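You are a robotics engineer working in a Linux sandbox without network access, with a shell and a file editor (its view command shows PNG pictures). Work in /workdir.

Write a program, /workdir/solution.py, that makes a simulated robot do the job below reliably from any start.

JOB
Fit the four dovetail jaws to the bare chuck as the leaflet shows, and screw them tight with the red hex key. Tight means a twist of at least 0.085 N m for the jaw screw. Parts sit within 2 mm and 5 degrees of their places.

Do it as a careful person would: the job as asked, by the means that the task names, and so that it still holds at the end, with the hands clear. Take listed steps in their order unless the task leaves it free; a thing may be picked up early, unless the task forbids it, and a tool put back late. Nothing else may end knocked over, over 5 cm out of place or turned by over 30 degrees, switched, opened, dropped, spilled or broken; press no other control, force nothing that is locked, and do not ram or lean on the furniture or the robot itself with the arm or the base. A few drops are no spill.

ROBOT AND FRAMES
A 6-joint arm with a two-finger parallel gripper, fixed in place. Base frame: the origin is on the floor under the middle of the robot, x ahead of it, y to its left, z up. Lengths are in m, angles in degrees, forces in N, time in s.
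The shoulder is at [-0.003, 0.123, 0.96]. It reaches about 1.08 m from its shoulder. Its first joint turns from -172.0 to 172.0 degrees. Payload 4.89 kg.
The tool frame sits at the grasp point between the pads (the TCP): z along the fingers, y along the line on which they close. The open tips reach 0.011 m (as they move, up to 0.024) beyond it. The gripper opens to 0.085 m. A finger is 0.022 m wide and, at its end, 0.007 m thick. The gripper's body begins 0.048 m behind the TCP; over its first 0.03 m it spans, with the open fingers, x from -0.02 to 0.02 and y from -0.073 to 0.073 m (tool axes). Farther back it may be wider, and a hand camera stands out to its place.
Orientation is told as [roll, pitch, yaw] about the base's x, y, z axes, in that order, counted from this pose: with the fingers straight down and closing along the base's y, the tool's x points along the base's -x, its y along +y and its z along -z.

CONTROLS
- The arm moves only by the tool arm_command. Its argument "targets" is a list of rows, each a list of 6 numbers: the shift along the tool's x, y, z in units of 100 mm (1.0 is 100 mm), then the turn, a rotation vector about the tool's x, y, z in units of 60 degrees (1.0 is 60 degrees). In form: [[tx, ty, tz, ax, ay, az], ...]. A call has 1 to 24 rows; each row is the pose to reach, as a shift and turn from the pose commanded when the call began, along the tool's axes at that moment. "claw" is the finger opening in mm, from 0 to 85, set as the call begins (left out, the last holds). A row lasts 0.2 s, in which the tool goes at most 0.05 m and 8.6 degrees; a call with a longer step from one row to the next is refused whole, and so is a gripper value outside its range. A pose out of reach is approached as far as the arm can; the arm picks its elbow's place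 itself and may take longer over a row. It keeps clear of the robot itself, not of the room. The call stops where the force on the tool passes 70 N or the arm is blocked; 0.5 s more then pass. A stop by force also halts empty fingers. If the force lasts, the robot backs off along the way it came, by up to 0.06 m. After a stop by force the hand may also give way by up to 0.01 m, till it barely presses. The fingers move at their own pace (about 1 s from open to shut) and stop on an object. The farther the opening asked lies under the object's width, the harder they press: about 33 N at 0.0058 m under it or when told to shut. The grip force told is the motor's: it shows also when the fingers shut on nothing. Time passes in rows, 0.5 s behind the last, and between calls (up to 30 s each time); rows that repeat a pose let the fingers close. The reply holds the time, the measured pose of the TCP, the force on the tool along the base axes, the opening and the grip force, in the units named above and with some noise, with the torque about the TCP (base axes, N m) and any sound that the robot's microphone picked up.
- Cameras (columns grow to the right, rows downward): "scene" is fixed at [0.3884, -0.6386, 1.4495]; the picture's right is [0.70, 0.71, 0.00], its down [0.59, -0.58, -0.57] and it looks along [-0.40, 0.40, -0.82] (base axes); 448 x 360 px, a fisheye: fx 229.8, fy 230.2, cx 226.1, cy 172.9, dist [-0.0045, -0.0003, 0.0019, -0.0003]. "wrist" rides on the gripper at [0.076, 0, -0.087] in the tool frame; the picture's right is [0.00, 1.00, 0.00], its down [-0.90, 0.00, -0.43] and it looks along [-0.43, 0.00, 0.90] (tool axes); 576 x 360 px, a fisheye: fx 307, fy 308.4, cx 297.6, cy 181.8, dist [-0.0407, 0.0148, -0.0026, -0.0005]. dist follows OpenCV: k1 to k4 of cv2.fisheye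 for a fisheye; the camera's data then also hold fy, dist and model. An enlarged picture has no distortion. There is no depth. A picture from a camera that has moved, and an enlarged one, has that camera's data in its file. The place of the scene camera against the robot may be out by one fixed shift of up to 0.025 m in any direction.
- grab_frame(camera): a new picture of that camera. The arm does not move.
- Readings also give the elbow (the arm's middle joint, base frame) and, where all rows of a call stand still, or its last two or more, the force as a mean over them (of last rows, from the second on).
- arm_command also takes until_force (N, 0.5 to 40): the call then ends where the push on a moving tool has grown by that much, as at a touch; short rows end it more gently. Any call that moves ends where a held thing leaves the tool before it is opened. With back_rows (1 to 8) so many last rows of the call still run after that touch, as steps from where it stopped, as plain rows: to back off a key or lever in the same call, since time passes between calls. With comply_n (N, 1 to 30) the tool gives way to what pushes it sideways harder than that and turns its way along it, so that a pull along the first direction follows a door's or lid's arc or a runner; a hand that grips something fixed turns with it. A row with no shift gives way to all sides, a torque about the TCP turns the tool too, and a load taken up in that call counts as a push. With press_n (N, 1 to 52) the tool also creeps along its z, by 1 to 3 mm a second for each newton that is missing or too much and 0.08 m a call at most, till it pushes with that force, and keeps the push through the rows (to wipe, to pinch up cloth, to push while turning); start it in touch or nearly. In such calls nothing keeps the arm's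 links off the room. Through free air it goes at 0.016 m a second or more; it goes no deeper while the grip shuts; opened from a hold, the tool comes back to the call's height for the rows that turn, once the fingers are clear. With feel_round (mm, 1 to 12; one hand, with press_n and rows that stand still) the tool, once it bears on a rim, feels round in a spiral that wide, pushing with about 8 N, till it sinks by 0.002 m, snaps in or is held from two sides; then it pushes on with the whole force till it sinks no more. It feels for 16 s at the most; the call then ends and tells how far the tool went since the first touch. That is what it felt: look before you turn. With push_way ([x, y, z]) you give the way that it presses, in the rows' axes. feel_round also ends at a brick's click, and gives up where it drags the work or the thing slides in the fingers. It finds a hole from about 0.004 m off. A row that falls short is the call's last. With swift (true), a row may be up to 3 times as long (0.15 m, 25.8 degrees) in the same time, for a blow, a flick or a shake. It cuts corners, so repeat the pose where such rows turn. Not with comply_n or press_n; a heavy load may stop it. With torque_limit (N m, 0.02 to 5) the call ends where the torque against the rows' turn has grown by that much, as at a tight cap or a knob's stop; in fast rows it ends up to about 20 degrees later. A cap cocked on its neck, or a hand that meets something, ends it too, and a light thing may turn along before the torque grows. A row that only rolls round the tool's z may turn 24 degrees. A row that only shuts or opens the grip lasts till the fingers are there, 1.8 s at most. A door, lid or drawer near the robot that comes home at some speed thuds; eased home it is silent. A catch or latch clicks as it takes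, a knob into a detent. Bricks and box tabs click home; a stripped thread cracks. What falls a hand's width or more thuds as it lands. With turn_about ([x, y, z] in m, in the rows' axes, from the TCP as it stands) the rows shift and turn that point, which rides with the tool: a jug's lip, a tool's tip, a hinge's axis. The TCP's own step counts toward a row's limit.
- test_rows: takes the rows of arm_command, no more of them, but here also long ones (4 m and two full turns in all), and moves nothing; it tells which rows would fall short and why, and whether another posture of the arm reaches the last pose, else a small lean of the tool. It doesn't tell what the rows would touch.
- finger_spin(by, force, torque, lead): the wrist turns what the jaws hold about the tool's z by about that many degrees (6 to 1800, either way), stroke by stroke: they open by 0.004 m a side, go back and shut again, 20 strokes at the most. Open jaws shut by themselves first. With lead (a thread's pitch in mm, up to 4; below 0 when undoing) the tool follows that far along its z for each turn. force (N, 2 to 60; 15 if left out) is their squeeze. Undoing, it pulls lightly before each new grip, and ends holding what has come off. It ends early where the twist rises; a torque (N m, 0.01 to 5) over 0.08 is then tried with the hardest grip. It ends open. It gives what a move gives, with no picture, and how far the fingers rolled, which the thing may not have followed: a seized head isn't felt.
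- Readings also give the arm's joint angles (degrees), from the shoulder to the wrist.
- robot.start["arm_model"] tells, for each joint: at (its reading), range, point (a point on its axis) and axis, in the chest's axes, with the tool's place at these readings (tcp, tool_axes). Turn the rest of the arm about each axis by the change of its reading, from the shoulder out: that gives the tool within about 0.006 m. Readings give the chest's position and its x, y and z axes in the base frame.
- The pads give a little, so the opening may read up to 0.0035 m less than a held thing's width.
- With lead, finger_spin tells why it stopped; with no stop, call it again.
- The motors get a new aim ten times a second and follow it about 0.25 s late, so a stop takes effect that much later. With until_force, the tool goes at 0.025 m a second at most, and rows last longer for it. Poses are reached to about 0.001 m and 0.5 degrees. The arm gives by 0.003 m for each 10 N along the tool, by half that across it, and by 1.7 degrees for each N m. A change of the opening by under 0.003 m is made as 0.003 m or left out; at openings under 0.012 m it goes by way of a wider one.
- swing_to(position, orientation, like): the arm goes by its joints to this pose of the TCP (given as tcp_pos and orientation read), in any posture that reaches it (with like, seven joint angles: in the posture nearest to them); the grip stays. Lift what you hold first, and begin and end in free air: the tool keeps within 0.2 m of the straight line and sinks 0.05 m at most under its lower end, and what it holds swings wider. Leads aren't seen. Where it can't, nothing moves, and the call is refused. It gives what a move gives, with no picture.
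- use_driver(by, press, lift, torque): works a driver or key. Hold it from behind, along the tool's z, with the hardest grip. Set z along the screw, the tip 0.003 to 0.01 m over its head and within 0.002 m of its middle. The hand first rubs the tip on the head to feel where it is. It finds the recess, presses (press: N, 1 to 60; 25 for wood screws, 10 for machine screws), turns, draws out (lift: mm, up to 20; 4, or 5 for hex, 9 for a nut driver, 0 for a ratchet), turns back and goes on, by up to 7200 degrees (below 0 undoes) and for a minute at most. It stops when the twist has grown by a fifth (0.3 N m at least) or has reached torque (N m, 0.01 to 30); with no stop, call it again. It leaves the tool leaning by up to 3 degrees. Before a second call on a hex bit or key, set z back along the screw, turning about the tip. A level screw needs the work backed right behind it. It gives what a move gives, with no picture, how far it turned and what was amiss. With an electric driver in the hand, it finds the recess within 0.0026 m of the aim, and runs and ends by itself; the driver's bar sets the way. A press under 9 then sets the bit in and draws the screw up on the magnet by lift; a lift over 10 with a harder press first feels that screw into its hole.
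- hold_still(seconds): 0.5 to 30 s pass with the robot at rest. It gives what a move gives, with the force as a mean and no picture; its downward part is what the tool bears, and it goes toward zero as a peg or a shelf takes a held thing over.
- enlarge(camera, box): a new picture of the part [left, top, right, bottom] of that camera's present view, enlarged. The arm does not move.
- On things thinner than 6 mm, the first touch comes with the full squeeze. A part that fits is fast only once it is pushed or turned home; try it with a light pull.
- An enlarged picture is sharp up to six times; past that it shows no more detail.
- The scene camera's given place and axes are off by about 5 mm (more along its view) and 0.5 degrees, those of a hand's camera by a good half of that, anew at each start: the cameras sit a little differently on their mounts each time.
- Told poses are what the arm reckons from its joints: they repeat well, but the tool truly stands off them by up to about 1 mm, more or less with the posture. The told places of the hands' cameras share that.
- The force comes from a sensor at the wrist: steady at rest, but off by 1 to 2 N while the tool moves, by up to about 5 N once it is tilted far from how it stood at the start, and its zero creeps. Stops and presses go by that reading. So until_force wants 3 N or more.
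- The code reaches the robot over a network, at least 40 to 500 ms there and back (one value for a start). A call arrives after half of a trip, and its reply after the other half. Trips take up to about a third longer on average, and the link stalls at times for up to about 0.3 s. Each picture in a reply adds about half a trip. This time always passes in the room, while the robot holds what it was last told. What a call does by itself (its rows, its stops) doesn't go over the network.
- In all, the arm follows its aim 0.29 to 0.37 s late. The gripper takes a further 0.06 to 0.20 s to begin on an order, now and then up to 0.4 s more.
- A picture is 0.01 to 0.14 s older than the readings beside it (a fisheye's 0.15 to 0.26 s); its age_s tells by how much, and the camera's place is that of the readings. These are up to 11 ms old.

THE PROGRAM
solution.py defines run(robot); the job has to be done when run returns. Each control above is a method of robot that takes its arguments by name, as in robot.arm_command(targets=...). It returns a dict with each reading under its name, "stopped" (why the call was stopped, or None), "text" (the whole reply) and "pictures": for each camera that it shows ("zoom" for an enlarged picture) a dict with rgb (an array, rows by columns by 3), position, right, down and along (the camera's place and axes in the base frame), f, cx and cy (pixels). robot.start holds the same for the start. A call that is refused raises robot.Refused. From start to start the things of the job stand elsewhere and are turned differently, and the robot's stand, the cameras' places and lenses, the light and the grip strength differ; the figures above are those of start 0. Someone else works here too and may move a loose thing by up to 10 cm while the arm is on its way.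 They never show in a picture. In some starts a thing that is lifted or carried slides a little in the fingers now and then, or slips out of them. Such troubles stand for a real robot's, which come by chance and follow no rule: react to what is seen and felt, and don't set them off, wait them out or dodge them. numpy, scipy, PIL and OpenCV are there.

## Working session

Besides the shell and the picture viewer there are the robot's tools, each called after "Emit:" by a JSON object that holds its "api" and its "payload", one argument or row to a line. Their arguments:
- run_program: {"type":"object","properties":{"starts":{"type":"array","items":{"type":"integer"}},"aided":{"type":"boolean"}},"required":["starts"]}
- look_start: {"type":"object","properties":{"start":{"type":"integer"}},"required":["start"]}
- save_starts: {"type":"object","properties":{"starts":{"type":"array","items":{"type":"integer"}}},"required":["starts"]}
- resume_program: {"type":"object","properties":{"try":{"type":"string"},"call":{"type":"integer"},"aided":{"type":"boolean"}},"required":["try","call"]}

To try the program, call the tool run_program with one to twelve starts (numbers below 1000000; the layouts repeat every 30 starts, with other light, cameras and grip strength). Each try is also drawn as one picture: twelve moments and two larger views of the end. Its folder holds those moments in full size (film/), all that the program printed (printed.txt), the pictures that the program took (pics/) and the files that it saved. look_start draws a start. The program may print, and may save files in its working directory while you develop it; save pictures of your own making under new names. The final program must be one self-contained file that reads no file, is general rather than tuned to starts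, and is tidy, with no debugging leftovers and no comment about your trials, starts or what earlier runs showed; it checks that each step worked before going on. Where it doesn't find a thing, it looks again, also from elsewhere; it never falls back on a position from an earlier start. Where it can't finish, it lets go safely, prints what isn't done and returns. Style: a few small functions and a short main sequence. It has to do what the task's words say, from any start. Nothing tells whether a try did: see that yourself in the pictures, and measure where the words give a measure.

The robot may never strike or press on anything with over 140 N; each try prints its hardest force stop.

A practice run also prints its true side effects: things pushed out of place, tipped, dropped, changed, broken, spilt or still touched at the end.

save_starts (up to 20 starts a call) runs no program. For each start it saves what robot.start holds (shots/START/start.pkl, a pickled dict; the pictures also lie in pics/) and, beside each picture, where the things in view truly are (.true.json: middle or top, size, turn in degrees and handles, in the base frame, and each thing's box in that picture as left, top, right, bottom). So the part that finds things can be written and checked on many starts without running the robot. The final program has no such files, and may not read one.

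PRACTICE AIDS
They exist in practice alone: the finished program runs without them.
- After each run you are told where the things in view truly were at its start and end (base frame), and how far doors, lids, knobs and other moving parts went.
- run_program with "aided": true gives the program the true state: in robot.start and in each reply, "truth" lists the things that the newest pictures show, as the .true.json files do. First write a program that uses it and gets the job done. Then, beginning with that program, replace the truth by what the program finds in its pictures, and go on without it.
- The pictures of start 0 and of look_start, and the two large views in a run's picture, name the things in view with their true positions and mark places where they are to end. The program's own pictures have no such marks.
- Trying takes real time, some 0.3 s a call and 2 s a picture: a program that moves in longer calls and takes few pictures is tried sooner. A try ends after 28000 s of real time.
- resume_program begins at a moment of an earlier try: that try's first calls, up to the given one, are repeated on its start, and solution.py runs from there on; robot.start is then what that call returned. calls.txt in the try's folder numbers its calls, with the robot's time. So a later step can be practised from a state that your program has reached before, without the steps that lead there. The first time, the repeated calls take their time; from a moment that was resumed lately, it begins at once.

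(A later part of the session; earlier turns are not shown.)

```bash
cd /workdir && cat solution.py | head -c 29000
```

```text
"""Fits the four dovetail jaws to the chuck, sets their screws and tightens them with the red hex key.

Everything is found by fitting the parts' shapes to pictures of the wrist camera. Each step is a check and an action,
repeated until the check passes. Poses are 4 x 4 matrices in the base frame; lengths are in m and angles in degrees.
"""
import contextlib
import itertools
from collections import namedtuple

import cv2
import numpy as np
from numpy.linalg import inv, norm
from scipy.ndimage import gaussian_filter1d
from scipy.optimize import least_squares
from scipy.spatial.distance import cdist
from scipy.spatial.transform import Rotation
from scipy.stats import theilslopes

MM = 0.001
BENCH_Z, RACK_Z, SLIDE_Z, KEY_Z = 0.740, 0.770, 0.818, 0.850   # heights of top faces
PLATE = (0.056, 0.076)                           # half the size of the chuck's base plate
CAMERA = (0.076, 0, -0.087)                      # in the tool frame
DOWN = np.diag([-1.0, 1, -1, 1])                 # fingers straight down
LOOK = 0.09                                      # a last look is taken from this far back
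LEAN = 50                                        # the hand leans this far at most
TWIST = 0.15                                     # N m, safely above the 0.085 asked for
Posture = namedtuple("Posture", "swing twist stretch joints")
Fit = namedtuple("Fit", "pose share camera_error")
Grasp = namedtuple("Grasp", "pose opening width cost direct")
Part = namedtuple("Part", "name solid mark colour outline likeness sags tumbles grasps pinches")
Thing = namedtuple("Thing", "part pose")


class Mishap(Exception):
    """A step did not go as it should."""


class Defeat(Exception):
    """Trying again is of no use."""


# ---------------------------------------------------------------- geometry

def pose(x=0.0, y=0.0, z=0.0, roll=0.0, pitch=0.0, yaw=0.0):
    result = np.eye(4)
    result[:3, :3] = Rotation.from_euler("xyz", [roll, pitch, yaw], degrees=True).as_matrix()
    result[:3, 3] = x, y, z
    return result


def placed(frame, points):
    return np.asarray(points) @ frame[:3, :3].T + frame[:3, 3]


def raised(frame, height):
    return pose(z=height) @ frame


def unit(vectors):
    return vectors / norm(vectors, axis=-1, keepdims=True)


def heading(vector):
    return np.degrees(np.arctan2(vector[1], vector[0]))


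def tilt(frame):
    return np.degrees(np.arccos(np.clip(frame[2, 2], -1, 1)))


def tipped(frame, angle):
    """The frame, turned about its origin until it has this tilt."""
    axes = pose(*frame[:3, 3], yaw=heading(frame[:, 2]))
    return axes @ pose(pitch=angle - tilt(frame)) @ inv(axes) @ frame


def wrapped(angle, period=360):
    return (angle + period / 2) % period - period / 2


def gap(a, b):
    return norm(a[:2, 3] - b[:2, 3])


def distance(a, b):
    """How far apart two poses are, at the worst of a few points 0.05 m from the origin."""
    points = np.vstack([np.zeros(3), 0.05 * np.eye(3)])
    return norm(placed(a, points) - placed(b, points), axis=1).max()


def square(half, step):
    """A flat grid of points round the origin."""
    ticks = np.arange(-round(half / step), round(half / step) + 1) * step
    return np.stack(np.meshgrid(ticks, ticks, [0.0], indexing="ij"), -1)[:, :, 0]


# ---------------------------------------------------------------- shapes

class Solid:
    """A shape made of lofts, each a row of convex rings of corners (mm). It keeps its triangles
    and points along its edges, with each edge's direction and the normals of its two faces."""

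    def __init__(self, *lofts, spacing=1.5):
        triangles, samples = [], []
        for loft in lofts:
            corners = np.reshape(loft, (-1, 3)) * MM
            rings = np.arange(len(corners)).reshape(len(loft), -1)
            walls = [[a[i - 1], a[i], b[i], b[i - 1]] for a, b in zip(rings, rings[1:]) for i in range(len(a))]
            normals = {}
            for face in [rings[0][::-1], rings[-1], *walls]:
                normal = unit(np.cross(corners[face], np.roll(corners[face], -1, 0)).sum(0))
                normals.update({edge: normal for edge in zip(face, np.roll(face, -1))})
                triangles += [corners[[face[0], *pair]] for pair in zip(face[1:], face[2:])]
            for a, b in (edge for edge in normals if edge[0] < edge[1]):
                way = corners[b] - corners[a]
                count = max(1, round(norm(way) / MM / spacing))
                samples += [(corners[a] + way * (i + 0.5) / count, unit(way), normals[a, b], normals[b, a]) for i in range(count)]
        self.triangles, self.samples = np.array(triangles), np.array(samples)
        self.corners = np.unique(self.triangles.reshape(-1, 3), axis=0)
        self.middle, self.size = (self.corners.min(0) + self.corners.max(0)) / 2, np.ptp(self.corners, axis=0).max()

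    def lowest(self, place):
        return placed(place, self.corners)[:, 2].min()

    def edges(self, eye, creases):
        """The edge points in sight from the eye, their directions, and the way across them and outward."""
        points, ways, left, right = np.moveaxis(self.samples, 1, 0)
        facing = np.sign(np.sum(left * (eye - points), 1))
        shown = (facing * np.sum(right * (eye - points), 1) < 0) | creases & (np.sum(left * right, 1) < 0.7)
        points, ways = points[shown], (ways * facing[:, None])[shown]
        weights = (points - eye) @ inv(self.triangles - eye + 1e-9 * np.eye(3))
        covered = ((weights > 1e-6).all(2) & (weights.sum(2) > 1.002)).any(0)
        shown = ~covered & (norm(np.cross(ways, unit(eye - points)), axis=1) > 0.3)
        return points[shown], ways[shown], unit(np.cross(ways, eye - points))[shown]

    def shadow(self, place, sight, step, size):
        """Its silhouette on a square grid in the plane z = 0, seen along that line of sight."""
        points = placed(place, self.triangles)
        flat = (points - points[..., 2:] * sight / sight[2])[..., 1::-1] / step + size // 2
        picture = np.zeros((size, size), np.uint8)
        for triangle in np.int32(flat * 16):
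            cv2.fillConvexPoly(picture, triangle, 1, shift=4)
        return picture


def ring(radius, z, x=0.0, angles=range(0, 360, 20)):
    return [(x + radius * np.cos(a), radius * np.sin(a), z) for a in np.radians(angles)]


def prism(corners, bottom, top):
    return [[(x, y, z) for x, y, *_ in corners] for z in (bottom, top)]


def handle_loft():
    """A bar of 71 x 16 x 16 mm with rounded edges."""
    corners = np.array(ring(1, 0, 0, [quarter + angle for quarter in range(0, 360, 90) for angle in (1, 30, 60, 89)]))[:, :2]
    return [[(side * (31.3 + 4.2 * np.sin(bend)), y, z - 8) for y, z in 3.6 * np.sign(corners) + 4.2 * np.cos(bend) * corners]
            for side in (-1, 1) for bend in np.radians((0, 30, 60, 85)[::side])]


# A jaw's origin lies under it, on the axis of the chuck that it is fitted to; x points outward.
# The origins of the chuck, a screw and the key lie in the middle of their tops.
SLIDES = Solid(*(placed(pose(yaw=yaw), loft) for yaw in (0, 90, 180, 270) for loft in (
    prism([(13, -9), (46, -9), (46, 9), (13, 9)], -5, 0), [ring(2.7, 0.05, 39, range(0, 360, 45))])), [ring(11, -5)], spacing=3)
SPAN = np.linspace(-43, 43, 9)
JAW_SHAPE = Solid(prism(ring(47.1, 0, 2.8, SPAN) + ring(17, 0, 2.8, (43, -43)), 3, 11.5),
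                  *(prism([(19, 9.5 * side), (47.6, 9.5 * side), (38, 27.6 * side)], 0, 3) for side in (1, -1)),
                  np.swapaxes([ring(radius, z, 2.8, SPAN)
                               for radius, z in ((22.6, 11.5), (27.2, 11.5), (27.6, 27.5), (18.3, 27.5))], 0, 1),
                  *([ring(radius, z, x, range(0, 360, 30))]
                    for radius, z, x in ((3.25, 11.55, 39), (3.7, 2.95, 39), (3.7, 2.95, 25))))
SCREW_SHAPE = Solid([ring(radius, z)
                     for radius, z in ((2.4, -18), (2.95, -17.3), (2.95, -6), (4.85, -6), (4.85, -0.6), (4.3, 0))], spacing=1)
KEY_SHAPE = Solid(handle_loft(), [ring(5.1, -38), ring(8, -16)], prism(ring(2.8, 0, 0, range(30, 390, 60)), -106, -38))
HANDLE = Solid(handle_loft(), [ring(5.1, -38), ring(8, -16)])
KEY_HOLE = Solid([ring(3.2, 0)])


# ---------------------------------------------------------------- seeing

# Weights on the logarithms of red, green and blue.
DARK, GREY, BLACK, RED = np.array([(-0.33, -0.34, -0.33), (-1, 0, 1), (-1.5, 0, 0.8), (1, -1, 0)])


def fingertip(opening):
    """How far the fingers reach beyond the TCP at this opening, both in mm."""
    return np.interp(opening, (20, 40, 65, 85), (24.3, 22.5, 17.8, 11))


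class View:
    """A picture of the wrist camera; error is how the camera truly sits on its mount."""

    def __init__(self, picture, tool, opening, error):
        self.lens, self.tool, self.opening = picture, tool, opening
        self.image = np.log(cv2.GaussianBlur(picture["rgb"].astype(np.float32), (0, 0), 0.8) + 10)
        self.mount(error)

    def mount(self, error):
        self.pose = self.tool @ pose(*CAMERA) @ error
        told = np.transpose([self.lens[key] for key in ("right", "down", "along")])
        self.pose[:3, :3] = self.pose[:3, :3] @ self.tool[:3, :3].T @ told

    def unhidden(self, points):
        """Which of these points lie in the picture and not behind the hand."""
        u, v = pixels(self.lens, placed(inv(self.pose), points))
        height, width = self.image.shape[:2]
        x, y, z = np.moveaxis(placed(inv(self.tool), points) - CAMERA, -1, 0) / MM
        x, z = np.maximum(-x, 1e-3), np.maximum(z, 1e-3)
        enters, leaves = 63 / x, np.minimum(np.minimum(88 / x, (88.7 + fingertip(self.opening)) / z), 1)
        hidden = (enters < leaves) & (abs(y) * leaves > self.opening / 2 + 0.6) | (z < 0.8 * x) & (abs(y) > 0.1 * x)
        return (u > 0) & (u < width - 1) & (v > 0) & (v < height - 1) & ~hidden

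    def colours(self, points):
        """Log colours at a 2-D array of points."""
        u, v = pixels(self.lens, placed(inv(self.pose), points))
        return cv2.remap(self.image, np.float32(u), np.float32(v), cv2.INTER_LINEAR, None, cv2.BORDER_REPLICATE)


def pixels(lens, points):
    x, y, z = np.moveaxis(points, -1, 0)
    scale = 1 / np.maximum(z, 1e-6)
    if lens.get("model") == "fisheye":
        radius = np.hypot(x, y) + 1e-9
        angle = np.arctan2(radius, z)
        scale = angle * np.polyval([*lens["dist"][::-1], 1], angle ** 2) / radius
    return lens["cx"] + lens["f"] * x * scale, lens["cy"] + lens.get("fy", lens["f"]) * y * scale


def spot(view, frame, half, solid, colour, places, count=1):
    """Slides a solid's silhouettes, in each of these places, over the frame's plane.
    Gives the best matches as (correlation, pose)."""
    step, sight = solid.size / (40 if half < 0.1 else 22), -placed(inv(frame), view.pose[:3, 3])
    grid, size, scores = square(half + solid.size, step), 2 * round(solid.size / step) + 1, []
    image, seen = np.float32(view.colours(placed(frame, grid)) @ colour), np.float32(view.unhidden(placed(frame, grid)))
    for place in places:
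        inside = solid.shadow(place, sight, step, size)
        mask = np.float32(cv2.distanceTransform(1 - inside, cv2.DIST_L2, 3) < size / 12)
        mask /= mask.sum()
        share = np.sum(mask * inside)
        mean, power, cover, match = (cv2.filter2D(layer, -1, np.float32(kernel)) for layer, kernel in (
            (image, mask), (image ** 2, mask), (seen, mask), (image, mask * (inside - share) / np.sqrt(share - share ** 2))))
        scores.append(match / np.sqrt(abs(power - mean ** 2) + 0.06 ** 2) * (cover > 0.8))
    best, found = np.max(scores, 0) * (abs(grid).max(2) < half), []
    for _ in range(count):
        at = np.unravel_index(best.argmax(), best.shape)
        found.append((best[at], frame @ pose(*grid[at]) @ places[np.argmax([score[at] for score in scores])]))
        best[norm(grid - grid[at], axis=-1) < solid.size / 2] = 0
    return found


def turned(place, angles):
    return [pose(yaw=angle) @ place for angle in angles]


def trace(view, thing, solid, colour, reach):
    """Searches across a solid's edges. Gives their points and directions, the camera's rays to the
    edges found, and how many were looked for. With a colour, only the silhouette counts."""
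    points, ways, normals = solid.edges(placed(inv(thing), view.pose[:3, 3]), colour is None)
    across = np.arange(-reach, reach, 0.05 * MM)
    lines = placed(thing, points[:, None] + across[:, None] * normals[:, None])
    slope = gaussian_filter1d(view.colours(lines), 2.5, axis=1, order=1) * 8
    strength = norm(slope @ np.transpose([DARK, 1.5 * GREY, RED]), axis=2) if colour is None else -slope @ colour
    at = (strength * np.exp(-0.5 * (across / reach) ** 2)).argmax(1)
    seen = view.unhidden(placed(thing, points))
    good = seen & (strength.max(1) > 0.04)
    return points[good], ways[good], placed(inv(view.pose), lines[np.arange(len(at)), at][good]), seen.sum()


def refine(views, solid, guess, slack, reaches=None, axes=np.eye(4), colour=None):
    """Fits a solid to the pictures. Slack: how far it may be off along the axes (mm) and about them and,
    with six more, the camera. Gives the pose, the share of its edges that were found and the camera's error."""
    slack = np.pad(slack, (0, 12 - len(slack))) * np.tile([MM, MM, MM, 1, 1, 1], 2)
    pivot = pose(*placed(guess, solid.middle) - axes[:3, 3]) @ axes

    def state(free):
        values = slack.copy()
        values[slack > 0] *= free
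        error = pose(*values[6:])
        for view in views if slack[6] else ():
            view.mount(error)
        return pivot @ pose(*values[:6]) @ inv(pivot) @ guess, error

    def misses(free):
        thing, result = state(free)[0], []
        for view, (points, ways, rays, _) in zip(views, found):
            camera = inv(thing) @ view.pose
            result.append(np.sum((points - camera[:3, 3]) * unit(np.cross(rays @ camera[:3, :3].T, ways)), 1) / MM)
        return np.concatenate(result)

    free = np.zeros(np.count_nonzero(slack))
    for reach in reaches or (4, 3, 2, 1.3, 0.8)[2 * (solid.size < 0.03):]:
        thing = state(free)[0]
        found = [trace(view, thing, solid, colour, reach * MM) for view in views]
        free = least_squares(lambda f: np.append(reach / 2 * np.arctan(misses(f) * 2 / reach), f), free, xtol=1e-3, ftol=1e-3).x
    thing, error = state(free)
    return Fit(thing, np.sum(abs(misses(free)) < 0.35) / max(10, sum(result[3] for result in found)), error)


def blade_evidence(view, key):
    """How well the outline of the key's blade runs round something dark in the picture."""
    points, _, normals = KEY_SHAPE.edges(placed(inv(key), view.pose[:3, 3]), False)
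    inside, outside = view.colours(placed(key, [points - 0.3 * MM * normals, points + 0.3 * MM * normals]))
    return np.sum(np.sqrt(np.clip((inside - outside) @ DARK, 0, 1)) - 0.27, where=points[:, 2] < -0.04)


def follow_blade(view, key):
    """Swings a held key about its handle, as it can swing between the pads, until its blade covers the one in the picture."""
    for span in (2.5, 0.6):
        handle = refine([view], HANDLE, key, (1, 0.5, 3), (2, 1.3, 0.8), axes=view.tool).pose @ pose(z=-0.008)
        swings = [handle @ pose(pitch=angle) @ pose(z=0.008) for angle in sorted(np.arange(-span, span, 0.1), key=abs)]
        key = max(swings, key=lambda swing: blade_evidence(view, swing))
    return key


def tumbles(solid, tilts, spins):
    """Poses with the solid's middle at the origin, tilted every way and spun about its own axis."""
    return [pose(pitch=tilt, yaw=yaw) @ pose(yaw=spin) @ pose(*-solid.middle) for tilt in tilts for spin in spins
            for yaw in np.linspace(0, 360, round(22 * np.sin(np.radians(tilt))) + 1, endpoint=False)]


def sighting(views, point, half, part, places):
    """Matches a part's silhouettes near a point in each view. Gives the mean correlation and where the sights cross."""
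    matches = [spot(view, pose(*point), half, part.mark, part.colour, places)[0] for view in views]
    eyes = np.array([view.pose[:3, 3] for view in views])
    sights = unit(np.array([placed(match, part.mark.middle) for _, match in matches]) - eyes)
    across = np.eye(3) - sights[:, :, None] * sights[:, None]
    return np.mean([score for score, _ in matches]), np.linalg.solve(across.sum(0), np.einsum("nij,nj->i", across, eyes))


def study(views, points, part):
    """Fits a part that may lie any way near one of the points to views from several sides."""
    size, some = part.mark.size, part.tumbles[::len(part.tumbles) // 50]
    _, point = max((sighting(views, point, 0.008 + size / 4, part, some) for point in points), key=lambda match: match[0])
    _, point = sighting(views, point, size / 4, part, some)
    ranked = sorted(((*sighting(views, point, size / 6, part, [place]), place) for place in part.tumbles),
                    key=lambda match: -match[0])
    reaches = (6, 4, 3, 2, 1.3, 0.8, 0.8)[2 * (size < 0.03):]
    fits = [refine(views, part.solid, pose(*centre) @ place, (5, 5, 5, 15, 15, 15), reaches, colour=part.outline)
            for _, centre, place in ranked[:12]]
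    return max(fits, key=lambda fit: fit.share)

def middle(thing):
    return placed(thing.pose, thing.part.solid.middle)


def upright(place):
    return tilt(place) < 10


def read(view, guess, reach=0.02, turns=range(-12, 13, 6)):
    """A thing that rests like the guess, within reach of it and turned by one of the turns, or None."""
    part = guess.part
    centre = pose(*placed(guess.pose, part.mark.middle))
    places = turned(inv(centre) @ guess.pose, [0] if part is SCREW else turns)
    score, best = spot(view, centre, reach, part.mark, part.colour, places)[0]
    fit = refine([view], part.mark, best, (5, 5, 0, 0, 0, 10 * (part is not SCREW)), colour=part.outline)
    return Thing(part, fit.pose) if fit.share > 0.55 and score > part.likeness else None


# ---------------------------------------------------------------- parts and how to hold them

def jaw_grasps():
    """Across the wall or by the wall's ends; only an upright hand across the wall fits between the other jaws."""
    ways = (90, 24, 12.7), (-90, 24, 12.7), (0, 50, 37), (180, 50, 37)
    for (turn, opening, width), lean in itertools.product(ways, range(-32, 33, 8)):
        tips = pose(0.0238, 0, 0.0145 + 0.011 * np.sin(np.radians(abs(lean))), yaw=turn) @ DOWN @ pose(pitch=lean)
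        yield Grasp(tips @ pose(z=-0.0243), opening, width, abs(lean) / 8 + opening / 24, lean == 0 and opening == 24)


# A part is spotted by its mark, the piece of its solid that has the colour, with a correlation above its likeness.
# Its sags (mm) are how far it may have sunk between the pads, its tumbles the ways in which it may lie.
# A pinch is a point on a part (mm), the line along which the pads may close there, and the width between them.
# In a screw's usual grasp the pads sit outward of it, to pass the jaw's wall.
X, Y, Z = np.eye(3)
JAW = Part("jaw", JAW_SHAPE, JAW_SHAPE, GREY, None, 0, (0, 4),
           tumbles(JAW_SHAPE, (0, 22, 45, 68, 90, 115, 141, 160, 180), range(0, 360, 24)), list(jaw_grasps()),
           [((23.8, 0, 20), X, 12.7), ((22.9, 0, 22), Y, 37), ((37.2, 0, 7), Y, 64.2),
            ((36, 20, 6), Z, 11.5), ((36, -20, 6), Z, 11.5)])
SCREW = Part("screw", SCREW_SHAPE, SCREW_SHAPE, BLACK, DARK, 0.6, (0,), tumbles(SCREW_SHAPE, (60, 78, 100, 120, 180), [0]),
             [Grasp(pose(0.005, 0, 0.019, yaw=turn) @ DOWN, 20, 9.7, 0, True) for turn in (180, 0)],
             [((0, 0, z), np.array(line), width) for z, width in ((-3, 9.7), (-13, 5.5))
              for line in ring(1, 0, 0, range(0, 180, 30))] + [((0, 0, -9), Z, 18)])
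KEY = Part("key", KEY_SHAPE, HANDLE, RED, None, 0.76, (0, 3, 6, 9), tumbles(HANDLE, (70, 90, 110, 180), range(0, 180, 20)),
           [Grasp(pose(z=-0.012, yaw=turn) @ DOWN, 30, 15.6, 0, True) for turn in (0, 180)],
           [((0, 0, -8), X, 71), ((0, 0, -8), Y, 15.6), ((22, 0, -8), Z, 15.6), ((-22, 0, -8), Z, 15.6)])


def pinch_grasps(thing):
    """Grasps for a thing that has fallen over or is hard to reach, each with the pose that the level pads give it."""
    for point, line, width in thing.part.pinches:
        line = thing.pose[:3, :3] @ line
        frame = pose(*placed(thing.pose, np.array(point) * MM), yaw=heading(line))
        place = frame @ pose(pitch=np.degrees(np.arcsin(0.999 * line[2]))) @ inv(frame) @ thing.pose
        for turn, lean, offset, depth in itertools.product((90, -90), range(-LEAN, LEAN + 1, 10), (-9, -6, 0, 6, 9), (3.5, 6)):
            tips = inv(place) @ frame @ pose(yaw=turn) @ DOWN @ pose(pitch=lean) @ pose(offset * MM, 0, depth * MM)
            x, y, z = placed(inv(tips), thing.part.solid.samples[:, 0]).T / MM
            in_the_way = (abs(x) < 12) & (abs(y) > width / 2 + 1.5) & (z < 1) | (x > -40) & (z < -65)
            if abs(line[2]) < 0.5 and not in_the_way.any():
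                slant = tilt(tips @ DOWN)
                cost = slant / 10 + 4 * (slant > LEAN) + (lean / 30) ** 2 + abs(offset) / 6 - depth / 2 + 3 * abs(line[2]) + 15
                yield place, Grasp(tips @ pose(z=-fingertip(width) * MM), min(85, width + 12), width, cost, False)


def grasps(thing):
    """All grasps on a thing, each with the pose that the thing then has."""
    if upright(thing.pose):
        spins = (0, 180) if thing.part is SCREW else (0,)
        yield from ((thing.pose @ pose(yaw=spin), grasp) for grasp in thing.part.grasps for spin in spins)
    if thing.part is JAW or not upright(thing.pose):
        yield from pinch_grasps(thing)


# ---------------------------------------------------------------- moving

def posture(tool):
    """The arm's heading, the angle of its last joint, its stretch from the shoulder and where its wrist joints lie."""
    wrist, shoulder = placed(tool, (0, 0, -0.242)), (0.06, 0, 0.96)
    swing = heading(wrist - shoulder) - np.degrees(np.arcsin(0.133 / max(0.133, norm((wrist - shoulder)[:2]))))
    side = pose(yaw=swing)[:3, 1]
    outward = unit(np.cross(tool[:3, 2], side))
    joints = [wrist, wrist - 0.1 * outward, wrist - 0.1 * outward - 0.133 * side]
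    return Posture(swing, heading((-outward @ tool[:3, 0], outward @ tool[:3, 1])), norm(joints[2] - shoulder), joints)


def hand_balls(opening):
    """Balls (x, y, z, radius) that cover the hand, in the tool frame."""
    balls = [(0, 0, -75, 38), (0, 0, -120, 40), (0, 0, -170, 45), (76, 0, -100, 30), (40, 0, -110, 30)]
    half, tip = opening / 2, fingertip(opening - 12)
    for side in (-1, 1):
        balls += [(x, side * (half + 3.5), tip - 5.3, 5) for x in (-7, 7)]
        balls += [(x, side * (half + y), tip, 0) for x in (-11, 11) for y in (0, 7)]
        balls += [(0, side * (half + 8), tip - 26, 12), (0, side * (half + 18), -25, 16), (0, side * 45, -55, 22)]
    return np.array(balls) * MM


class Hand:
    """The arm, the fingers and the wrist camera. The load is the thing held, in the tool frame."""

    def __init__(self, robot):
        self.robot, self.camera_error = robot, np.eye(4)
        self.load = self.grasp = None
        self.note(robot.start)
        self.first = self.look()

    def note(self, reply):
        self.pose = pose(*reply["tcp_pos"], *reply["orientation"]) @ DOWN
        self.width, self.force = reply["grip_width"] / MM, norm(reply["wrist_force"])
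        if self.load and self.width < self.grasp.width / 2:
            name, self.load = self.load.part.name, None
            raise Mishap(f"the {name} slipped out of the fingers")
        return reply["stopped"]

    def send(self, steps, **options):
        rows = [[*step[:3, 3] * 10, *Rotation.from_matrix(step[:3, :3]).as_rotvec(degrees=True) / 60] for step in steps]
        return self.note(self.robot.arm_command(targets=np.array(rows).tolist(), **options))

    def path(self, goal):
        """Steps along the straight line to the goal that turn the way the last joint can go."""
        start, end = posture(self.pose), posture(goal)
        turn, shift = end.twist - end.swing - start.twist + start.swing, inv(self.pose) @ goal
        lean = Rotation.from_matrix((shift @ pose(yaw=-turn))[:3, :3]).as_rotvec()
        count = int(max(norm(shift[:3, 3]) / 0.04, (abs(turn) + np.degrees(norm(lean))) / 8)) + 1
        for share in np.arange(1, count + 1) / count:
            step = pose(*shift[:3, 3] * share, yaw=turn * share)
            step[:3, :3] = Rotation.from_rotvec(lean * share).as_matrix() @ step[:3, :3]
            yield step

    def move(self, goal, within=0.004, **options):
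        """Goes to the goal through free air."""
        for _ in range(4):
            start, steps = self.pose, list(self.path(goal))[:20]
            stopped = self.send(steps + steps[-1:], **options)
            if stopped or self.force > 12:
                self.send([next(self.path(start))])
                raise Mishap(stopped or "the hand met something")
            if distance(self.pose, goal) < within:
                return
        raise Mishap("the arm fell short")

    def miss(self, goal):
        """The way, in the tool frame, from the fingertips or the foot of the load to where the goal has them."""
        point = (0, 0, 0.024)
        if self.load:
            solid = self.load.part.solid
            point = placed(self.load.pose, (*solid.middle[:2], solid.corners[:, 2].min()))
        return placed(inv(self.pose) @ goal, point) - point

    def above(self, goal):
        return -self.pose[2, :3] @ self.miss(goal)

    def shift(self, way, **options):
        count = int(norm(way) / 0.02) + 1
        return self.send([pose(*way * min(1, row / count)) for row in range(1, count + 2)], **options)

    def aim(self, goal, **options):
        """Goes to the goal as exactly as the arm can."""
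        self.move(goal, **options)
        for _ in range(3):
            if norm(self.miss(goal)) > 0.25 * MM:
                self.shift(self.miss(goal))

    def touch(self, goal, force=4):
        """Goes gently towards the goal; tells whether something was in the way."""
        return bool(self.shift(self.miss(goal), until_force=force))

    def lift(self, height):
        stopped = self.shift(self.pose[2, :3] * height)
        if stopped:
            raise Mishap(stopped)

    def press(self, force, **options):
        self.send([np.eye(4)] * 4, press_n=force, push_way=(-self.pose[2, :3]).tolist(), **options)

    def grip(self, opening):
        self.send([np.eye(4)], claw=opening)

    def release(self):
        """Opens the fingers and draws them back."""
        self.load = None
        self.grip(self.grasp.opening - 3)
        self.shift(np.array([0, 0, -0.05]))

    def look(self, at=None, half=0.05):
        """The whole picture, or an enlargement of what lies within half of a point."""
        if at is None:
            return View(self.robot.grab_frame(camera="wrist")["pictures"]["wrist"], self.pose, self.width, self.camera_error)
        first = self.first
        point = placed(inv(first.pose) @ first.tool @ inv(self.pose), at[:3])
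        reach = np.clip(half / norm(point) * first.lens["f"], 48, 180)
        u, v = np.clip(pixels(first.lens, point), reach, np.array(first.image.shape[1::-1]) - reach)
        box = [int(u - reach), int(v - reach), int(u + reach), int(v + reach)]
        return View(self.robot.enlarge(camera="wrist", box=box)["pictures"]["zoom"], self.pose, self.width, self.camera_error)

    def look_at(self, thing):
        return self.look(placed(thing.pose, thing.part.mark.middle), 0.012 + 0.55 * thing.part.mark.size)

    def measure(self):
        """Sees how the load sits, for it may sink, slide or turn between the pads; tells whether it was clearly seen."""
        part, before, pads, fits = self.load.part, self.pose @ self.load.pose, self.pose @ pose(z=0.015), []
        view, firm = self.look_at(Thing(part, before)), self.grasp.direct and part is not JAW
        slack = (1, 0.5, 3, 0.5, 1.5 * (part is SCREW), 0) if firm else (3, 0.5, 3, 0.5, 4, 4 * (part is JAW))
        for slide, turn, twist in itertools.product((0, -4, 4), (0, -5, 5), (0, -6, 6)[:1 + 2 * (part is JAW)]):
            if all(fit.share < (0.5 if part is SCREW else 0.8) for fit in fits):
                guess = pads @ pose(slide * MM, pitch=turn, yaw=twist) @ inv(pads) @ before
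                fits += [refine([view], part.solid, raised(guess, -sag * MM), slack, axes=self.pose, colour=part.outline)
                         for sag in part.sags]
        sideways = np.array([norm(placed(fit.pose - before, part.solid.corners)[:, :2], axis=1).max() for fit in fits])
        fit = fits[np.argmax([fit.share for fit in fits] - (30 if firm else 5) * sideways)]
        if fit.share > 0.6:
            self.load = Thing(part, inv(self.pose) @ (follow_blade(view, fit.pose) if firm and part is KEY else fit.pose))
        return fit.share > 0.6

    def holding_at(self, goal):
        """The tool pose that has the load at the goal."""
        return goal @ inv(self.load.pose)


# ---------------
```

```bash
cd /workdir && cat solution.py | tail -c +28990
```

```text
------------------------------------------------------------ the workplace

def chuck_in(hand, view):
    """The chuck's pose, with x away from the robot, if the view shows its cross of dark slides."""
    for score, guess in spot(view, pose(*hand.pose[:2, 3], SLIDE_Z), 0.8, SLIDES, DARK, turned(pose(), range(0, 90, 6)), 2):
        if score > 0.5:
            close = hand.look(guess[:3, 3], 0.08)
            _, guess = spot(close, guess, 0.02, SLIDES, DARK, turned(pose(), range(-6, 7, 2)))[0]
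            chuck, share, _ = refine([close], SLIDES, guess, (5, 5, 0, 0, 0, 3), colour=DARK)
            if share > 0.5:
                return chuck @ pose(yaw=90 * round((heading(chuck[:, 3]) - heading(chuck[:, 0])) / 90))


def find_chuck(hand):
    """Looks round from above; while the chuck is not in sight, goes on to whatever looks most like the red key."""
    place, keys = hand.pose[:2, 3], []
    for _ in range(4):
        for pitch, yaw in ((0, 0), (-20, 0), (-20, -35), (-20, 35), (-20, 70)):
            hand.move(pose(*place, 1.32, 0, pitch, yaw) @ DOWN @ pose(z=0.12), claw=85)
            view = hand.look()
            chuck = chuck_in(hand, view)
            if chuck is not None:
                return chuck
            keys += spot(view, pose(*place, KEY_Z), 0.8, HANDLE, RED, turned(pose(), range(0, 180, 12)), 2)
        _, key = max(keys, key=lambda match: match[0])
        keys = [(score - (gap(other, key) < 0.1), other) for score, other in keys]
        place = unit(key[:2, 3]) * np.clip(norm(key[:2, 3]) - 0.1, 0.55, 0.75)
    raise Mishap("the chuck is not to be seen")


def calibrate(hand, chuck):
    """Measures the chuck, and with it how the camera sits on the hand, from five sides."""
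    views = []
    for x, y, z, yaw in ((-0.04, 0.06, 0.15, 0), (-0.04, -0.06, 0.15, 0), (0, 0, 0.06, 0), (0, 0, 0.06, -90), (0, 0, 0.06, 90)):
        hand.move(chuck @ pose(x, y, z, yaw=yaw) @ DOWN)
        views.append(hand.look(chuck[:3, 3], 0.07))
        if len(views) == 1:
            chuck = spot(views[0], chuck, 0.03, SLIDES, DARK, turned(pose(), range(-4, 5)))[0][1]
    chuck, share, hand.camera_error = refine(views, SLIDES, chuck, (5, 5, 0, 0, 0, 3, 3, 3, 4, 0.4, 0.4, 0.4),
                                             (9, 6, 4, 2.5, 1.5, 1, 0.8))
    if share < 0.55:
        raise Mishap("the chuck could not be measured")
    return chuck


class Seat:
    """A jaw's place on the chuck, and how far the work on it has come."""

    def __init__(self, name, place):
        self.name, self.place, self.jaw = name, place, None
        self.tried = self.screwed = self.stalled = self.tight = False

    def screw(self, height=0.021):
        """The screw's pose with its top at this height over the jaw's foot."""
        return self.jaw @ pose(0.039, 0, height)


class Bench:
    """What stands round the chuck. Its frame lies on the bench under the chuck; the rack's lies at the
    mouth of the key's hole, with y along the rack."""

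    def __init__(self, hand, chuck):
        self.hand, self.frame = hand, raised(chuck, BENCH_Z - SLIDE_Z)
        self.seats = [Seat(name, chuck @ pose(z=-0.003, yaw=yaw))
                      for name, yaw in (("right", -90), ("left", 90), ("far", 0), ("near", 180))]
        self.things, self.failed_grasps, self.vacated, self.rack, self.pulled = [], [], [], None, 0.0
        self.left, self.leaflet = 0.2, (0, 0.2)
        self.measure_limits(self.overview())

    def overview(self, x=0.0, y=0.03):
        self.travel(self.frame @ pose(x, y, 0.36) @ DOWN)
        if self.hand.width < 80:
            self.hand.grip(85)
        return self.hand.look()

    def measure_limits(self, view):
        """Finds the bench's edge by the wall, and the foot of the leaflet."""
        grid = square(0.34, 0.004)
        x, y = grid[:, 0, 0], grid[0, :, 1]
        colours = view.colours(placed(self.frame, grid))
        across = np.median(colours[abs(x) < 0.16], 0)
        self.left = y[(norm(across - gaussian_filter1d(across, 4, axis=0), axis=1) * (y > 0.12)).argmax()] - 0.004
        wood = abs(colours @ GREY - np.median(across @ GREY)) < 0.25
        feet = x[np.cumsum(wood[:, abs(y) < 0.1] - 0.2, 0).argmax(0)]
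        self.leaflet = theilslopes(feet, y[abs(y) < 0.1])[:2]

    def bushes(self):
        return [self.rack @ pose(0, 0.0535 + 0.046 * index, 0.013, yaw=90) for index in (3, 2, 1, 0)]

    def guesses(self, view, part):
        """Where an overview suggests that things of this part stand."""
        if part is SCREW:
            return self.bushes() if self.rack is not None else []
        if part is KEY:
            matches = spot(view, raised(self.frame, KEY_Z - BENCH_Z), 0.33, HANDLE, RED, turned(pose(), range(0, 180, 6)), 2)
        else:
            matches = spot(view, self.frame @ pose(-0.04, 0.04), 0.3, part.mark, GREY,
                           turned(pose(-0.0325), range(0, 360, 15)), 10)
        return [guess for score, guess in matches if score > 0.5 and self.on_bench(placed(guess, part.mark.middle))]

    def on_bench(self, point):
        x, y, _ = placed(inv(self.frame), point)
        return np.hypot(x, y) > 0.06 and x < np.polyval(self.leaflet, y) + 0.03 and -0.26 < y < self.left

    def is_new(self, thing):
        apart = min(0.02, 0.6 * thing.part.solid.size)
        return all(norm(middle(thing) - middle(other)) > apart for other in self.found(thing.part))

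    def found(self, part):
        return [thing for thing in self.things if thing.part is part]

    def missing(self, part):
        loose = 1 if part is KEY else sum(seat.jaw is None if part is JAW else not seat.screwed for seat in self.seats)
        return loose > len(self.found(part))

    def search(self, view, part):
        """Adds the things of this part that an overview shows."""
        for guess in (Thing(part, place) for place in self.guesses(view, part)):
            if self.missing(part) and self.is_new(guess):
                thing = read(self.hand.look_at(guess), guess, 0.015, range(0, 360, 6) if part is JAW else range(-12, 13, 6))
                if thing and self.is_new(thing) and any(abs(placed(inv(self.frame), middle(thing))[:2]) > PLATE):
                    self.add(thing)

    def hunt(self, views, part):
        """Looks closely at whatever else in the overviews could be a fallen thing of this part."""
        plane, places, studied = self.frame @ pose(-0.04, 0, 0.008), part.tumbles[::len(part.tumbles) // 40], []
        matches = [(score, placed(guess, part.mark.middle), view.pose[:3, 3]) for view in views
                   for score, guess in spot(view, plane, 0.28, part.mark, part.colour, places, 25) if score > 0.4]
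        for _, point, eye in sorted(matches, key=lambda match: -match[0]):
            known = [(placed(thing.pose, thing.part.mark.middle), thing.part.mark.size / 2) for thing in self.things]
            known += [(placed(self.frame, (0, 0, 0.06)), 0.05)] + [(other, 0.008 + part.mark.size / 3) for other in studied]
            unexplained = all(norm(np.cross(unit(point - eye), centre - eye)) > radius for centre, radius in known)
            if self.missing(part) and len(studied) < 12 and self.on_bench(point) and unexplained:
                studied.append(point)
                points = np.linspace(point, point + 0.03 * (eye - point) / (eye - point)[2], 3)
                place, share, _ = study(self.close_views(points[1], 0.03 + 0.8 * part.mark.size), points, part)
                thing = Thing(part, raised(place, max(0, BENCH_Z - part.solid.lowest(place))))
                if share > 0.48 and -0.006 < part.solid.lowest(place) - BENCH_Z < 0.04 and self.is_new(thing):
                    self.add(thing)

    def close_views(self, point, half):
        """Pictures of a point from the three sides where the chuck is least in the way."""
        tools = [self.inward(pose(*point, yaw=heading(point) + turn) @ DOWN, 0.92) for turn in range(-150, 151, 60)]
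        tools = sorted(tools, key=lambda tool: (abs(posture(tool).twist) > 165) - gap(tool @ pose(*CAMERA), self.frame))[:3]
        views = []
        for tool in sorted(tools, key=lambda tool: posture(tool).twist):
            self.travel(tool)
            views.append(self.hand.look(point, half))
        return views

    def add(self, thing):
        if thing.part is KEY and upright(thing.pose) and (self.rack is None or gap(self.rack, thing.pose) > 0.015):
            self.rack = thing.pose @ pose(z=RACK_Z - KEY_Z, yaw=180 * (thing.pose[:3, 1] @ self.frame[:3, 0] > 0))
        self.things.append(thing)

    def survey(self, wanted):
        """Looks from more and more places until the key, the loose jaws and the wanted part are all found."""
        self.things, views, parts = [], [], (KEY, JAW, SCREW)[:2 + (wanted is SCREW)]
        for place in ((0, 0.03), (-0.18, 0.03), (-0.1, 0.14), (0, -0.12), (-0.2, -0.1)):
            if any(map(self.missing, parts)):
                views.append(self.overview(*place))
                for part in filter(self.missing, parts):
                    self.search(views[-1], part)
        for part in filter(self.missing, parts):
            self.hunt(views, part)

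    def find_hole(self):
        """Measures where the key's hole is; a key in the hand hangs just over it."""
        tools = [raised(self.rack, 0.136) @ grasp.pose for grasp in KEY.grasps]
        self.travel(min(tools, key=lambda tool: abs(posture(tool).twist)))
        score, hole = spot(self.hand.look(self.rack[:3, 3], 0.025), self.rack, 0.012, KEY_HOLE, DARK, [pose()])[0]
        if score > 0.6:
            self.rack = hole

    def clearance(self, centres, radii, but=None):
        """The least distance of some balls from the wall, the leaflet and all that stands on the bench."""
        x, y, z = placed(inv(self.frame), centres).T
        gaps = [self.left + 0.02 - y, np.polyval(self.leaflet, y) + 0.36 * z - x,
                np.maximum(y + 0.25, z - 0.045), np.maximum(y + 0.27, z - 0.08),
                np.max([abs(x) - PLATE[0], abs(y) - PLATE[1], z - 0.011], 0)]
        gaps += [np.maximum(np.hypot(x, y) - radius, z - top) for radius, top in ((0.052, 0.09), (0.032, 0.103))]
        if self.rack is not None:
            x, y, z = placed(inv(self.rack), centres).T
            top = 0.013 if any(seat.jaw is None for seat in self.seats) else -0.001
            gaps.append(np.max([abs(x) - 0.032, abs(y - 0.1) - 0.122, z - top], 0))
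        gaps += [cdist(centres, placed(thing.pose, thing.part.solid.samples[::4, 0])).min(1)
                 for thing in self.things if thing is not but]
        return np.min(np.array(gaps) - radii)

    def awkwardness(self, tool, opening, but=None):
        """0 for a pose with room to spare, growing as it nears a limit; infinite past one."""
        arm, balls = posture(tool), hand_balls(opening)
        centres, radii = np.vstack([placed(tool, balls[:, :3]), arm.joints]), np.append(balls[:, 3], [0.06] * 3)
        spare = 0.812 - max(arm.stretch, posture(raised(tool, 0.05)).stretch, posture(raised(tool, 0.11)).stretch - 0.005)
        if spare < 0 or abs(arm.twist) > 160 or min(centres[:, 2] - radii) < BENCH_Z - 0.0005:
            return np.inf
        room = min(self.clearance(centres - back * tool[:3, 2], radii, but) for back in (0, LOOK / 4, LOOK))
        if room < 0:
            return np.inf
        return 10 * max(0, 1 - room / 0.015) ** 2 + 5 * max(0, 1 - spare / 0.015) ** 2 + abs(arm.twist) / 300

    def inward(self, tool, height):
        """The nearest place above this pose where the hand, pointing straight down, can turn freely."""
        x, y, z = placed(inv(self.frame), tool[:3, 3])
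        x, y = min(x, np.polyval(self.leaflet, y) - 0.07), min(y, self.left - 0.1)
        result = tipped(tool, 180)
        result[:3, 3] = placed(self.frame, (x, y, max(z, height - BENCH_Z)))
        result[:2, 3] *= min(1, 0.9 / norm(result[:2, 3]))
        return result

    def carry_low(self, goal):
        """Takes a jaw towards the goal without rising, as far as the way is free; tells whether that is all the way."""
        start, end = self.inward(self.hand.pose, 0), self.inward(goal, 0)
        way = np.linspace(start[:3, 3], (*end[:2, 3], start[2, 3]), 30)
        free = list(itertools.takewhile(lambda point: self.clearance(point[None], 0.047) > 0, way))
        if free and gap(self.hand.pose, goal) > 0.02:
            end[:3, 3] = free[-1]
            for stop in (start, end):
                if distance(self.hand.pose, stop) > 0.008:
                    self.hand.move(stop, 0.02)
        return len(free) == len(way)

    def travel(self, goal, **options):
        """Goes up, across above all that stands on the bench, and down to the goal."""
        hand, part = self.hand, self.hand.load and self.hand.load.part
        if part is JAW and self.carry_low(goal):
            return hand.move(goal)
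        height = max(0.905, 0.861 + norm(placed(hand.load.pose, part.solid.corners), axis=1).max() if part else 0)
        here, there = (raised(end, np.clip(height - end[2, 3], 0, 0.1)) for end in (hand.pose, goal))
        for stop in (here, self.inward(here, height), self.inward(there, height), there):
            if min(distance(here, there), distance(stop, hand.pose), distance(stop, goal)) > 0.008:
                hand.move(stop, 0.02)
        hand.move(goal, **options)


# ---------------------------------------------------------------- picking and placing

def suits(grasp, goal):
    return grasp.direct and abs(posture(goal @ grasp.pose).twist) < 150


def choose(bench, part, goal):
    """The easiest way to take a thing of the part to the goal: its cost, the thing, the thing's pose and the grasp."""
    plans = []
    for thing in bench.found(part):
        for place, grasp in grasps(thing):
            failures = sum(distance(place @ grasp.pose, failed) < 0.012 for failed in bench.failed_grasps)
            cost = bench.awkwardness(place @ grasp.pose, grasp.opening, thing) + grasp.cost
            plans.append((cost + 3 * (not suits(grasp, goal)) + 2 * failures, thing, place, grasp))
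    return min(plans, key=lambda plan: plan[0], default=(np.inf, None, None, None))


def last_look(bench, thing):
    """The exact pose of an upright thing under the hand; a look from the side shows how the key leans."""
    hand = bench.hand
    view = hand.look_at(thing)
    seen = read(view, thing, 0.012)
    if seen is None:
        raise Mishap(f"the {thing.part.name} is not where it was")
    if thing.part is not KEY:
        return seen.pose
    hand.move(min((hand.pose @ pose(yaw=turn) for turn in (70, -70)), key=lambda tool: bench.awkwardness(tool, 45)))
    return refine([view, hand.look(middle(seen), 0.06)], KEY_SHAPE, seen.pose, (3, 3, 1, 3, 3, 3)).pose


def grab(hand, part, place, grasp):
    """Closes the fingers on a thing just ahead of them, lifts it and sees how it sits."""
    hand.aim(place @ grasp.pose @ pose(z=-0.03), claw=grasp.opening)
    if hand.touch(place @ grasp.pose, 8) and norm(hand.miss(place @ grasp.pose)) > 0.003:
        raise Mishap("the fingers met something")
    hand.grip(0)
    hand.grasp = grasp
    if abs(hand.width - grasp.width) > 3:
        hand.release()
        raise Mishap(f"the fingers did not close on the {part.name}")
    centring = pose(y=-placed(inv(hand.pose) @ place, grasp.pose[:3, 3])[1])
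    hand.load = Thing(part, centring @ inv(hand.pose) @ place)
    hand.lift(0.055)
    hand.measure()


def take(bench, thing, place, grasp):
    """Goes to a thing on the bench and lifts it."""
    hand, part = bench.hand, thing.part
    bench.things = [other for other in bench.things if other is not thing]
    bench.failed_grasps.append(place @ grasp.pose)
    if part is KEY and not grasp.direct:
        bench.find_hole()
    hand.grip(min(85, grasp.opening + 15))
    bench.travel(place @ grasp.pose @ pose(z=-LOOK))
    if upright(thing.pose):
        place = last_look(bench, Thing(part, place))
        bench.vacated += [inv(bench.rack) @ place] if part is SCREW else []
    grab(hand, part, place, grasp)
    bench.failed_grasps.pop()


def fetch(bench, part, goal):
    """Takes a thing of the part in a grasp that suits the goal, setting it down to grasp it anew if need be."""
    for _ in range(8):
        for _ in range(2):
            if not bench.found(part):
                bench.survey(part)
        if not bench.found(part):
            raise Defeat(f"a {part.name} is nowhere to be seen")
        cost, thing, place, grasp = choose(bench, part, goal)
        if cost < np.inf:
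            take(bench, thing, place, grasp)
            if suits(grasp, goal):
                return
            put_away(bench, goal)
        elif part is not JAW and bench.pulled < 0.04 and any(upright(thing.pose) for thing in bench.found(part)):
            slide_rack(bench, 0.025)
        else:
            raise Mishap(f"no {part.name} can be grasped")
    raise Defeat(f"no {part.name} can be brought into the right grasp")


def insert(bench, goal, rim, force):
    """Lowers the load to the goal, past a rim so far above it, feeling round where it meets the rim."""
    hand = bench.hand
    bench.travel(raised(hand.holding_at(goal), rim + 0.04))
    for _ in range(3):
        hand.measure()
        home = hand.holding_at(goal)
        hand.move(raised(home, rim + 0.024))
        if not hand.touch(raised(home, rim + 0.003)):
            hand.aim(raised(home, rim + 0.003))
            hand.touch(raised(home, -0.004))
            hand.press(force, **{"feel_round": 3} if hand.above(home) > rim / 3 else {})
            if hand.above(home) < rim / 3:
                return hand.release()
        hand.lift(home[2, 3] + rim + 0.04 - hand.pose[2, 3])
    raise Mishap(f"the {hand.load.part.name} did not go in")


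def park(bench, goal):
    """Sets the load down on a free patch of the bench: if it can be, a jaw upright and turned like the goal,
    anything else lying with its top towards the robot."""
    hand, (part, held), options = bench.hand, bench.hand.load, []
    wanted, slant = 90 * (part is not JAW), tilt(DOWN @ held)
    for lean in (LEAN, 20):
        rest = tipped(DOWN @ held, np.clip(wanted, slant - lean, slant + lean))
        yaw = heading((inv(bench.frame) @ goal)[:, 0]) - heading(rest[:, 0]) if upright(rest) else -heading(-rest[:, 2])
        rest = pose(yaw=yaw) @ rest
        rest = pose(*-placed(rest, part.solid.middle)[:2], -part.solid.lowest(rest)) @ rest
        for x, y, turn in itertools.product(np.arange(-0.2, 0.13, 0.04), np.arange(-0.08, 0.17, 0.04),
                                            (0, -60, 60, -120, 120, 180)):
            room = bench.clearance(placed(bench.frame, [(x, y, 0)]), max(0.035, part.solid.size / 2))
            place = bench.frame @ pose(x, y, yaw=turn) @ rest
            if room > 0.01:
                cost = bench.awkwardness(raised(hand.holding_at(place), 0.008), hand.grasp.opening) - 50 * min(room, 0.04)
                options.append((cost + abs(turn) / (100 if upright(rest) else 30) + abs(tilt(rest) - wanted) / 2, place))
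    cost, place = min(options, key=lambda option: option[0], default=(np.inf, None))
    if cost == np.inf:
        raise Mishap("there is no room on the bench")
    bench.travel(raised(hand.holding_at(place), 0.03))
    hand.touch(raised(hand.holding_at(place), -0.01))
    bench.things = bench.things + [Thing(part, place)] if upright(place) else []
    hand.release()


def set_down(bench, _):
    """Lowers the load onto whatever is under it."""
    bench.hand.touch(raised(bench.hand.pose, -0.25))
    bench.hand.release()


def put_away(bench, goal):
    """Stands the key or a screw in the rack if the grasp allows it; all else goes on the bench."""
    hand, part, homes = bench.hand, bench.hand.load.part, []
    if part is KEY and hand.grasp.direct:
        bench.find_hole()
    if part is not JAW and tilt(DOWN @ hand.load.pose) < LEAN + 8:
        holes, turn = ([pose(z=KEY_Z - RACK_Z)], 180 if hand.grasp.direct else 60) if part is KEY else (bench.vacated, 45)
        homes = [bench.rack @ hole @ pose(yaw=yaw) for hole in holes for yaw in range(0, 360, turn)]
        homes = [home for home in homes if bench.is_new(Thing(part, home))]
    costs = [bench.awkwardness(raised(hand.holding_at(home), 0.008), hand.grasp.opening) for home in homes]
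    if min(costs, default=np.inf) == np.inf:
        return park(bench, goal)
    home = homes[np.argmin(costs)]
    if part is KEY:
        insert(bench, home, 0.027, 6)
        bench.add(Thing(KEY, home))
    else:
        insert(bench, raised(home, 0.006), 0.006, 5)
        bench.things = []


def slide_rack(bench, length):
    """Slides the rack along itself, towards the robot, to bring its far end within reach."""
    hand, tool = bench.hand, bench.rack @ pose(0, 0.17, 0.002, yaw=-90) @ DOWN
    bench.travel(raised(tool, 0.04), claw=76)
    if hand.touch(tool, 8):
        raise Mishap("the fingers met something")
    hand.grip(56)
    start = hand.pose
    hand.touch(start @ pose(length), 15)
    way = hand.pose @ inv(start)
    hand.grip(76)
    hand.lift(0.05)
    bench.pulled += (inv(start) @ hand.pose)[0, 3]
    bench.rack, bench.things = pose(*placed(way, bench.rack[:3, 3]) - bench.rack[:3, 3]) @ bench.rack, []


# ---------------------------------------------------------------- the steps, each with its check

def inspect(bench, seat):
    """Notes whether the jaw and its screw are in this seat, seen from where the hand sets the screw."""
    grasp = next(grasp for grasp in SCREW.grasps if suits(grasp, seat.place))
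    bench.travel(seat.place @ pose(0.039, 0, 0.08) @ grasp.pose, claw=50)
    view = bench.hand.look_at(Thing(JAW, seat.place))
    jaw, share, _ = refine([view], JAW_SHAPE, seat.place, (1.5, 1.5, 0, 0, 0, 1.5))
    seat.jaw = jaw if share > 0.64 and distance(jaw, seat.place) < 2 * MM else None
    seat.screwed = seat.jaw is not None and refine([view], SCREW_SHAPE, seat.screw(), (1, 1, 1), colour=DARK).share > 0.42


def jaw_is_fitted(bench, seat):
    inspect(bench, seat)
    return seat.jaw is not None


def jaw_askew(bench, seat):
    """The pose of a jaw that sits askew on this seat, or None."""
    view, pin = bench.hand.look_at(Thing(JAW, seat.place)), seat.place @ pose(0.025, 0, 0.004)
    jaw, share, _ = max((refine([view], JAW_SHAPE, pin @ pose(*shift, yaw=turn) @ pose(-0.025), (3, 3, 1.5, 4, 4, 5))
                         for shift in square(0.004, 0.004).reshape(-1, 3) for turn in (0, -8, 8)), key=lambda fit: fit.share)
    return jaw if share > 0.68 else None


def fit_jaw(bench, seat):
    """Sets a jaw on the seat: one that was left askew on it, or else one from the bench."""
    askew, seat.tried = jaw_askew(bench, seat) if seat.tried else None, False
    if askew is None:
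        seat.tried = True
        fetch(bench, JAW, seat.place)
    else:
        grasp = next(grasp for grasp in JAW.grasps if suits(grasp, seat.place))
        bench.travel(raised(askew @ grasp.pose, 0.05), claw=grasp.opening)
        grab(bench.hand, JAW, askew, grasp)
        seat.tried = True
    insert(bench, seat.place, 0.005, 15)


def screw_is_set(bench, seat):
    persist(bench, seat, jaw_is_fitted, fit_jaw)
    return seat.screwed


def set_screw(bench, seat):
    fetch(bench, SCREW, seat.screw())
    insert(bench, seat.screw(), 0.0085, 5)


def key_tip(hand):
    return placed(hand.load.pose, (0, 0, -0.106))


def key_on_screw(bench, seat):
    """The upright tool pose that has the key's tip on the head of this screw."""
    return pose(*seat.screw()[:3, 3], yaw=heading(bench.frame[:, 0])) @ DOWN @ pose(*-key_tip(bench.hand))


def screw_is_tight(_, seat):
    return seat.tight


def turn_screw(bench, seat):
    """Works the key for a spell; if it sits askew or has slid far, stands it in the rack to be taken anew.
    The screw is tight once its head is down on the jaw and the wrist still reads the twist, or the key stalls anew."""
    hand = bench.hand
    if hand.load is None:
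        fetch(bench, KEY, bench.rack)
    bench.travel(raised(key_on_screw(bench, seat), 0.032))
    if not hand.measure() or norm(key_tip(hand)[:2]) > 0.004 or key_tip(hand)[2] > 0.109:
        return put_away(bench, bench.rack)
    head = key_on_screw(bench, seat)
    hand.aim(raised(head, 0.008))
    if not hand.touch(raised(head, -0.016), 3):
        raise Mishap("the key did not meet the screw")
    hand.lift(0.006)
    reply = hand.robot.use_driver(by=2000, press=10, lift=5, torque=TWIST)
    stopped = hand.note(reply)
    hand.move(hand.pose @ pose(z=-0.025))
    hand.move(raised(head, 0.032))
    if stopped and "twist" in stopped:
        screw = refine([hand.look(seat.screw()[:3, 3], 0.025)], SCREW_SHAPE, seat.screw(0.0175), (0.3, 0.3, 3), colour=DARK).pose
        if screw[2, 3] < seat.screw(0.02)[2, 3]:
            seat.tight, seat.stalled = seat.stalled or reply["wrist_torque"][2] < -TWIST, True


def key_is_back(bench, _):
    if bench.hand.load is None:
        bench.survey(KEY)
    return any(upright(key.pose) and abs(wrapped(heading(key.pose[:, 0]) - heading(bench.rack[:, 0]), 180)) < 15
               for key in bench.found(KEY))


def put_key_back(bench, _):
    if bench.hand.load is None:
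        fetch(bench, KEY, bench.rack)
    put_away(bench, bench.rack)


def rack_is_back(bench, _):
    return bench.pulled < 0.01


def slide_rack_back(bench, _):
    slide_rack(bench, -bench.pulled)


# ---------------------------------------------------------------- the job

def empty_hand(bench):
    for way in (put_away, put_away, park, set_down):
        with contextlib.suppress(Mishap, bench.hand.robot.Refused):
            if bench.hand.load:
                way(bench, bench.frame)


def persist(bench, seat, check, action):
    """Acts until the check passes. After a mishap it empties the hand and forgets where things were."""
    for _ in range(40):
        try:
            if check(bench, seat):
                return
            action(bench, seat)
        except Mishap as mishap:
            print(f"Trying again: {mishap}.")
            empty_hand(bench)
            bench.things = []
    raise Defeat("a step failed again and again")


def find_bench(hand):
    for _ in range(3):
        with contextlib.suppress(Mishap):
            return Bench(hand, calibrate(hand, find_chuck(hand)))
    raise Defeat("the chuck is not to be found")


def run(robot):
    try:
        bench = find_bench(Hand(robot))
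    except (Defeat, robot.Refused) as reason:
        return print(f"Nothing is done: {reason}.")
    stages = (jaw_is_fitted, fit_jaw), (screw_is_set, set_screw), (screw_is_tight, turn_screw)
    steps = [(seat, *stage) for stage in stages for seat in bench.seats]
    steps += [(None, key_is_back, put_key_back), (None, rack_is_back, slide_rack_back)]
    try:
        while steps:
            persist(bench, *steps[0])
            steps.pop(0)
        print("All four jaws are fitted and screwed tight, and the key is back in the rack.")
    except (Defeat, robot.Refused) as reason:
        print(f"Stopped: {reason}. Not done:")
        for seat, check, action in steps:
            if check is not rack_is_back or not rack_is_back(bench, seat):
                print("-", action.__name__.replace("_", " "), f"({seat.name})" if seat else "")
        empty_hand(bench)
```

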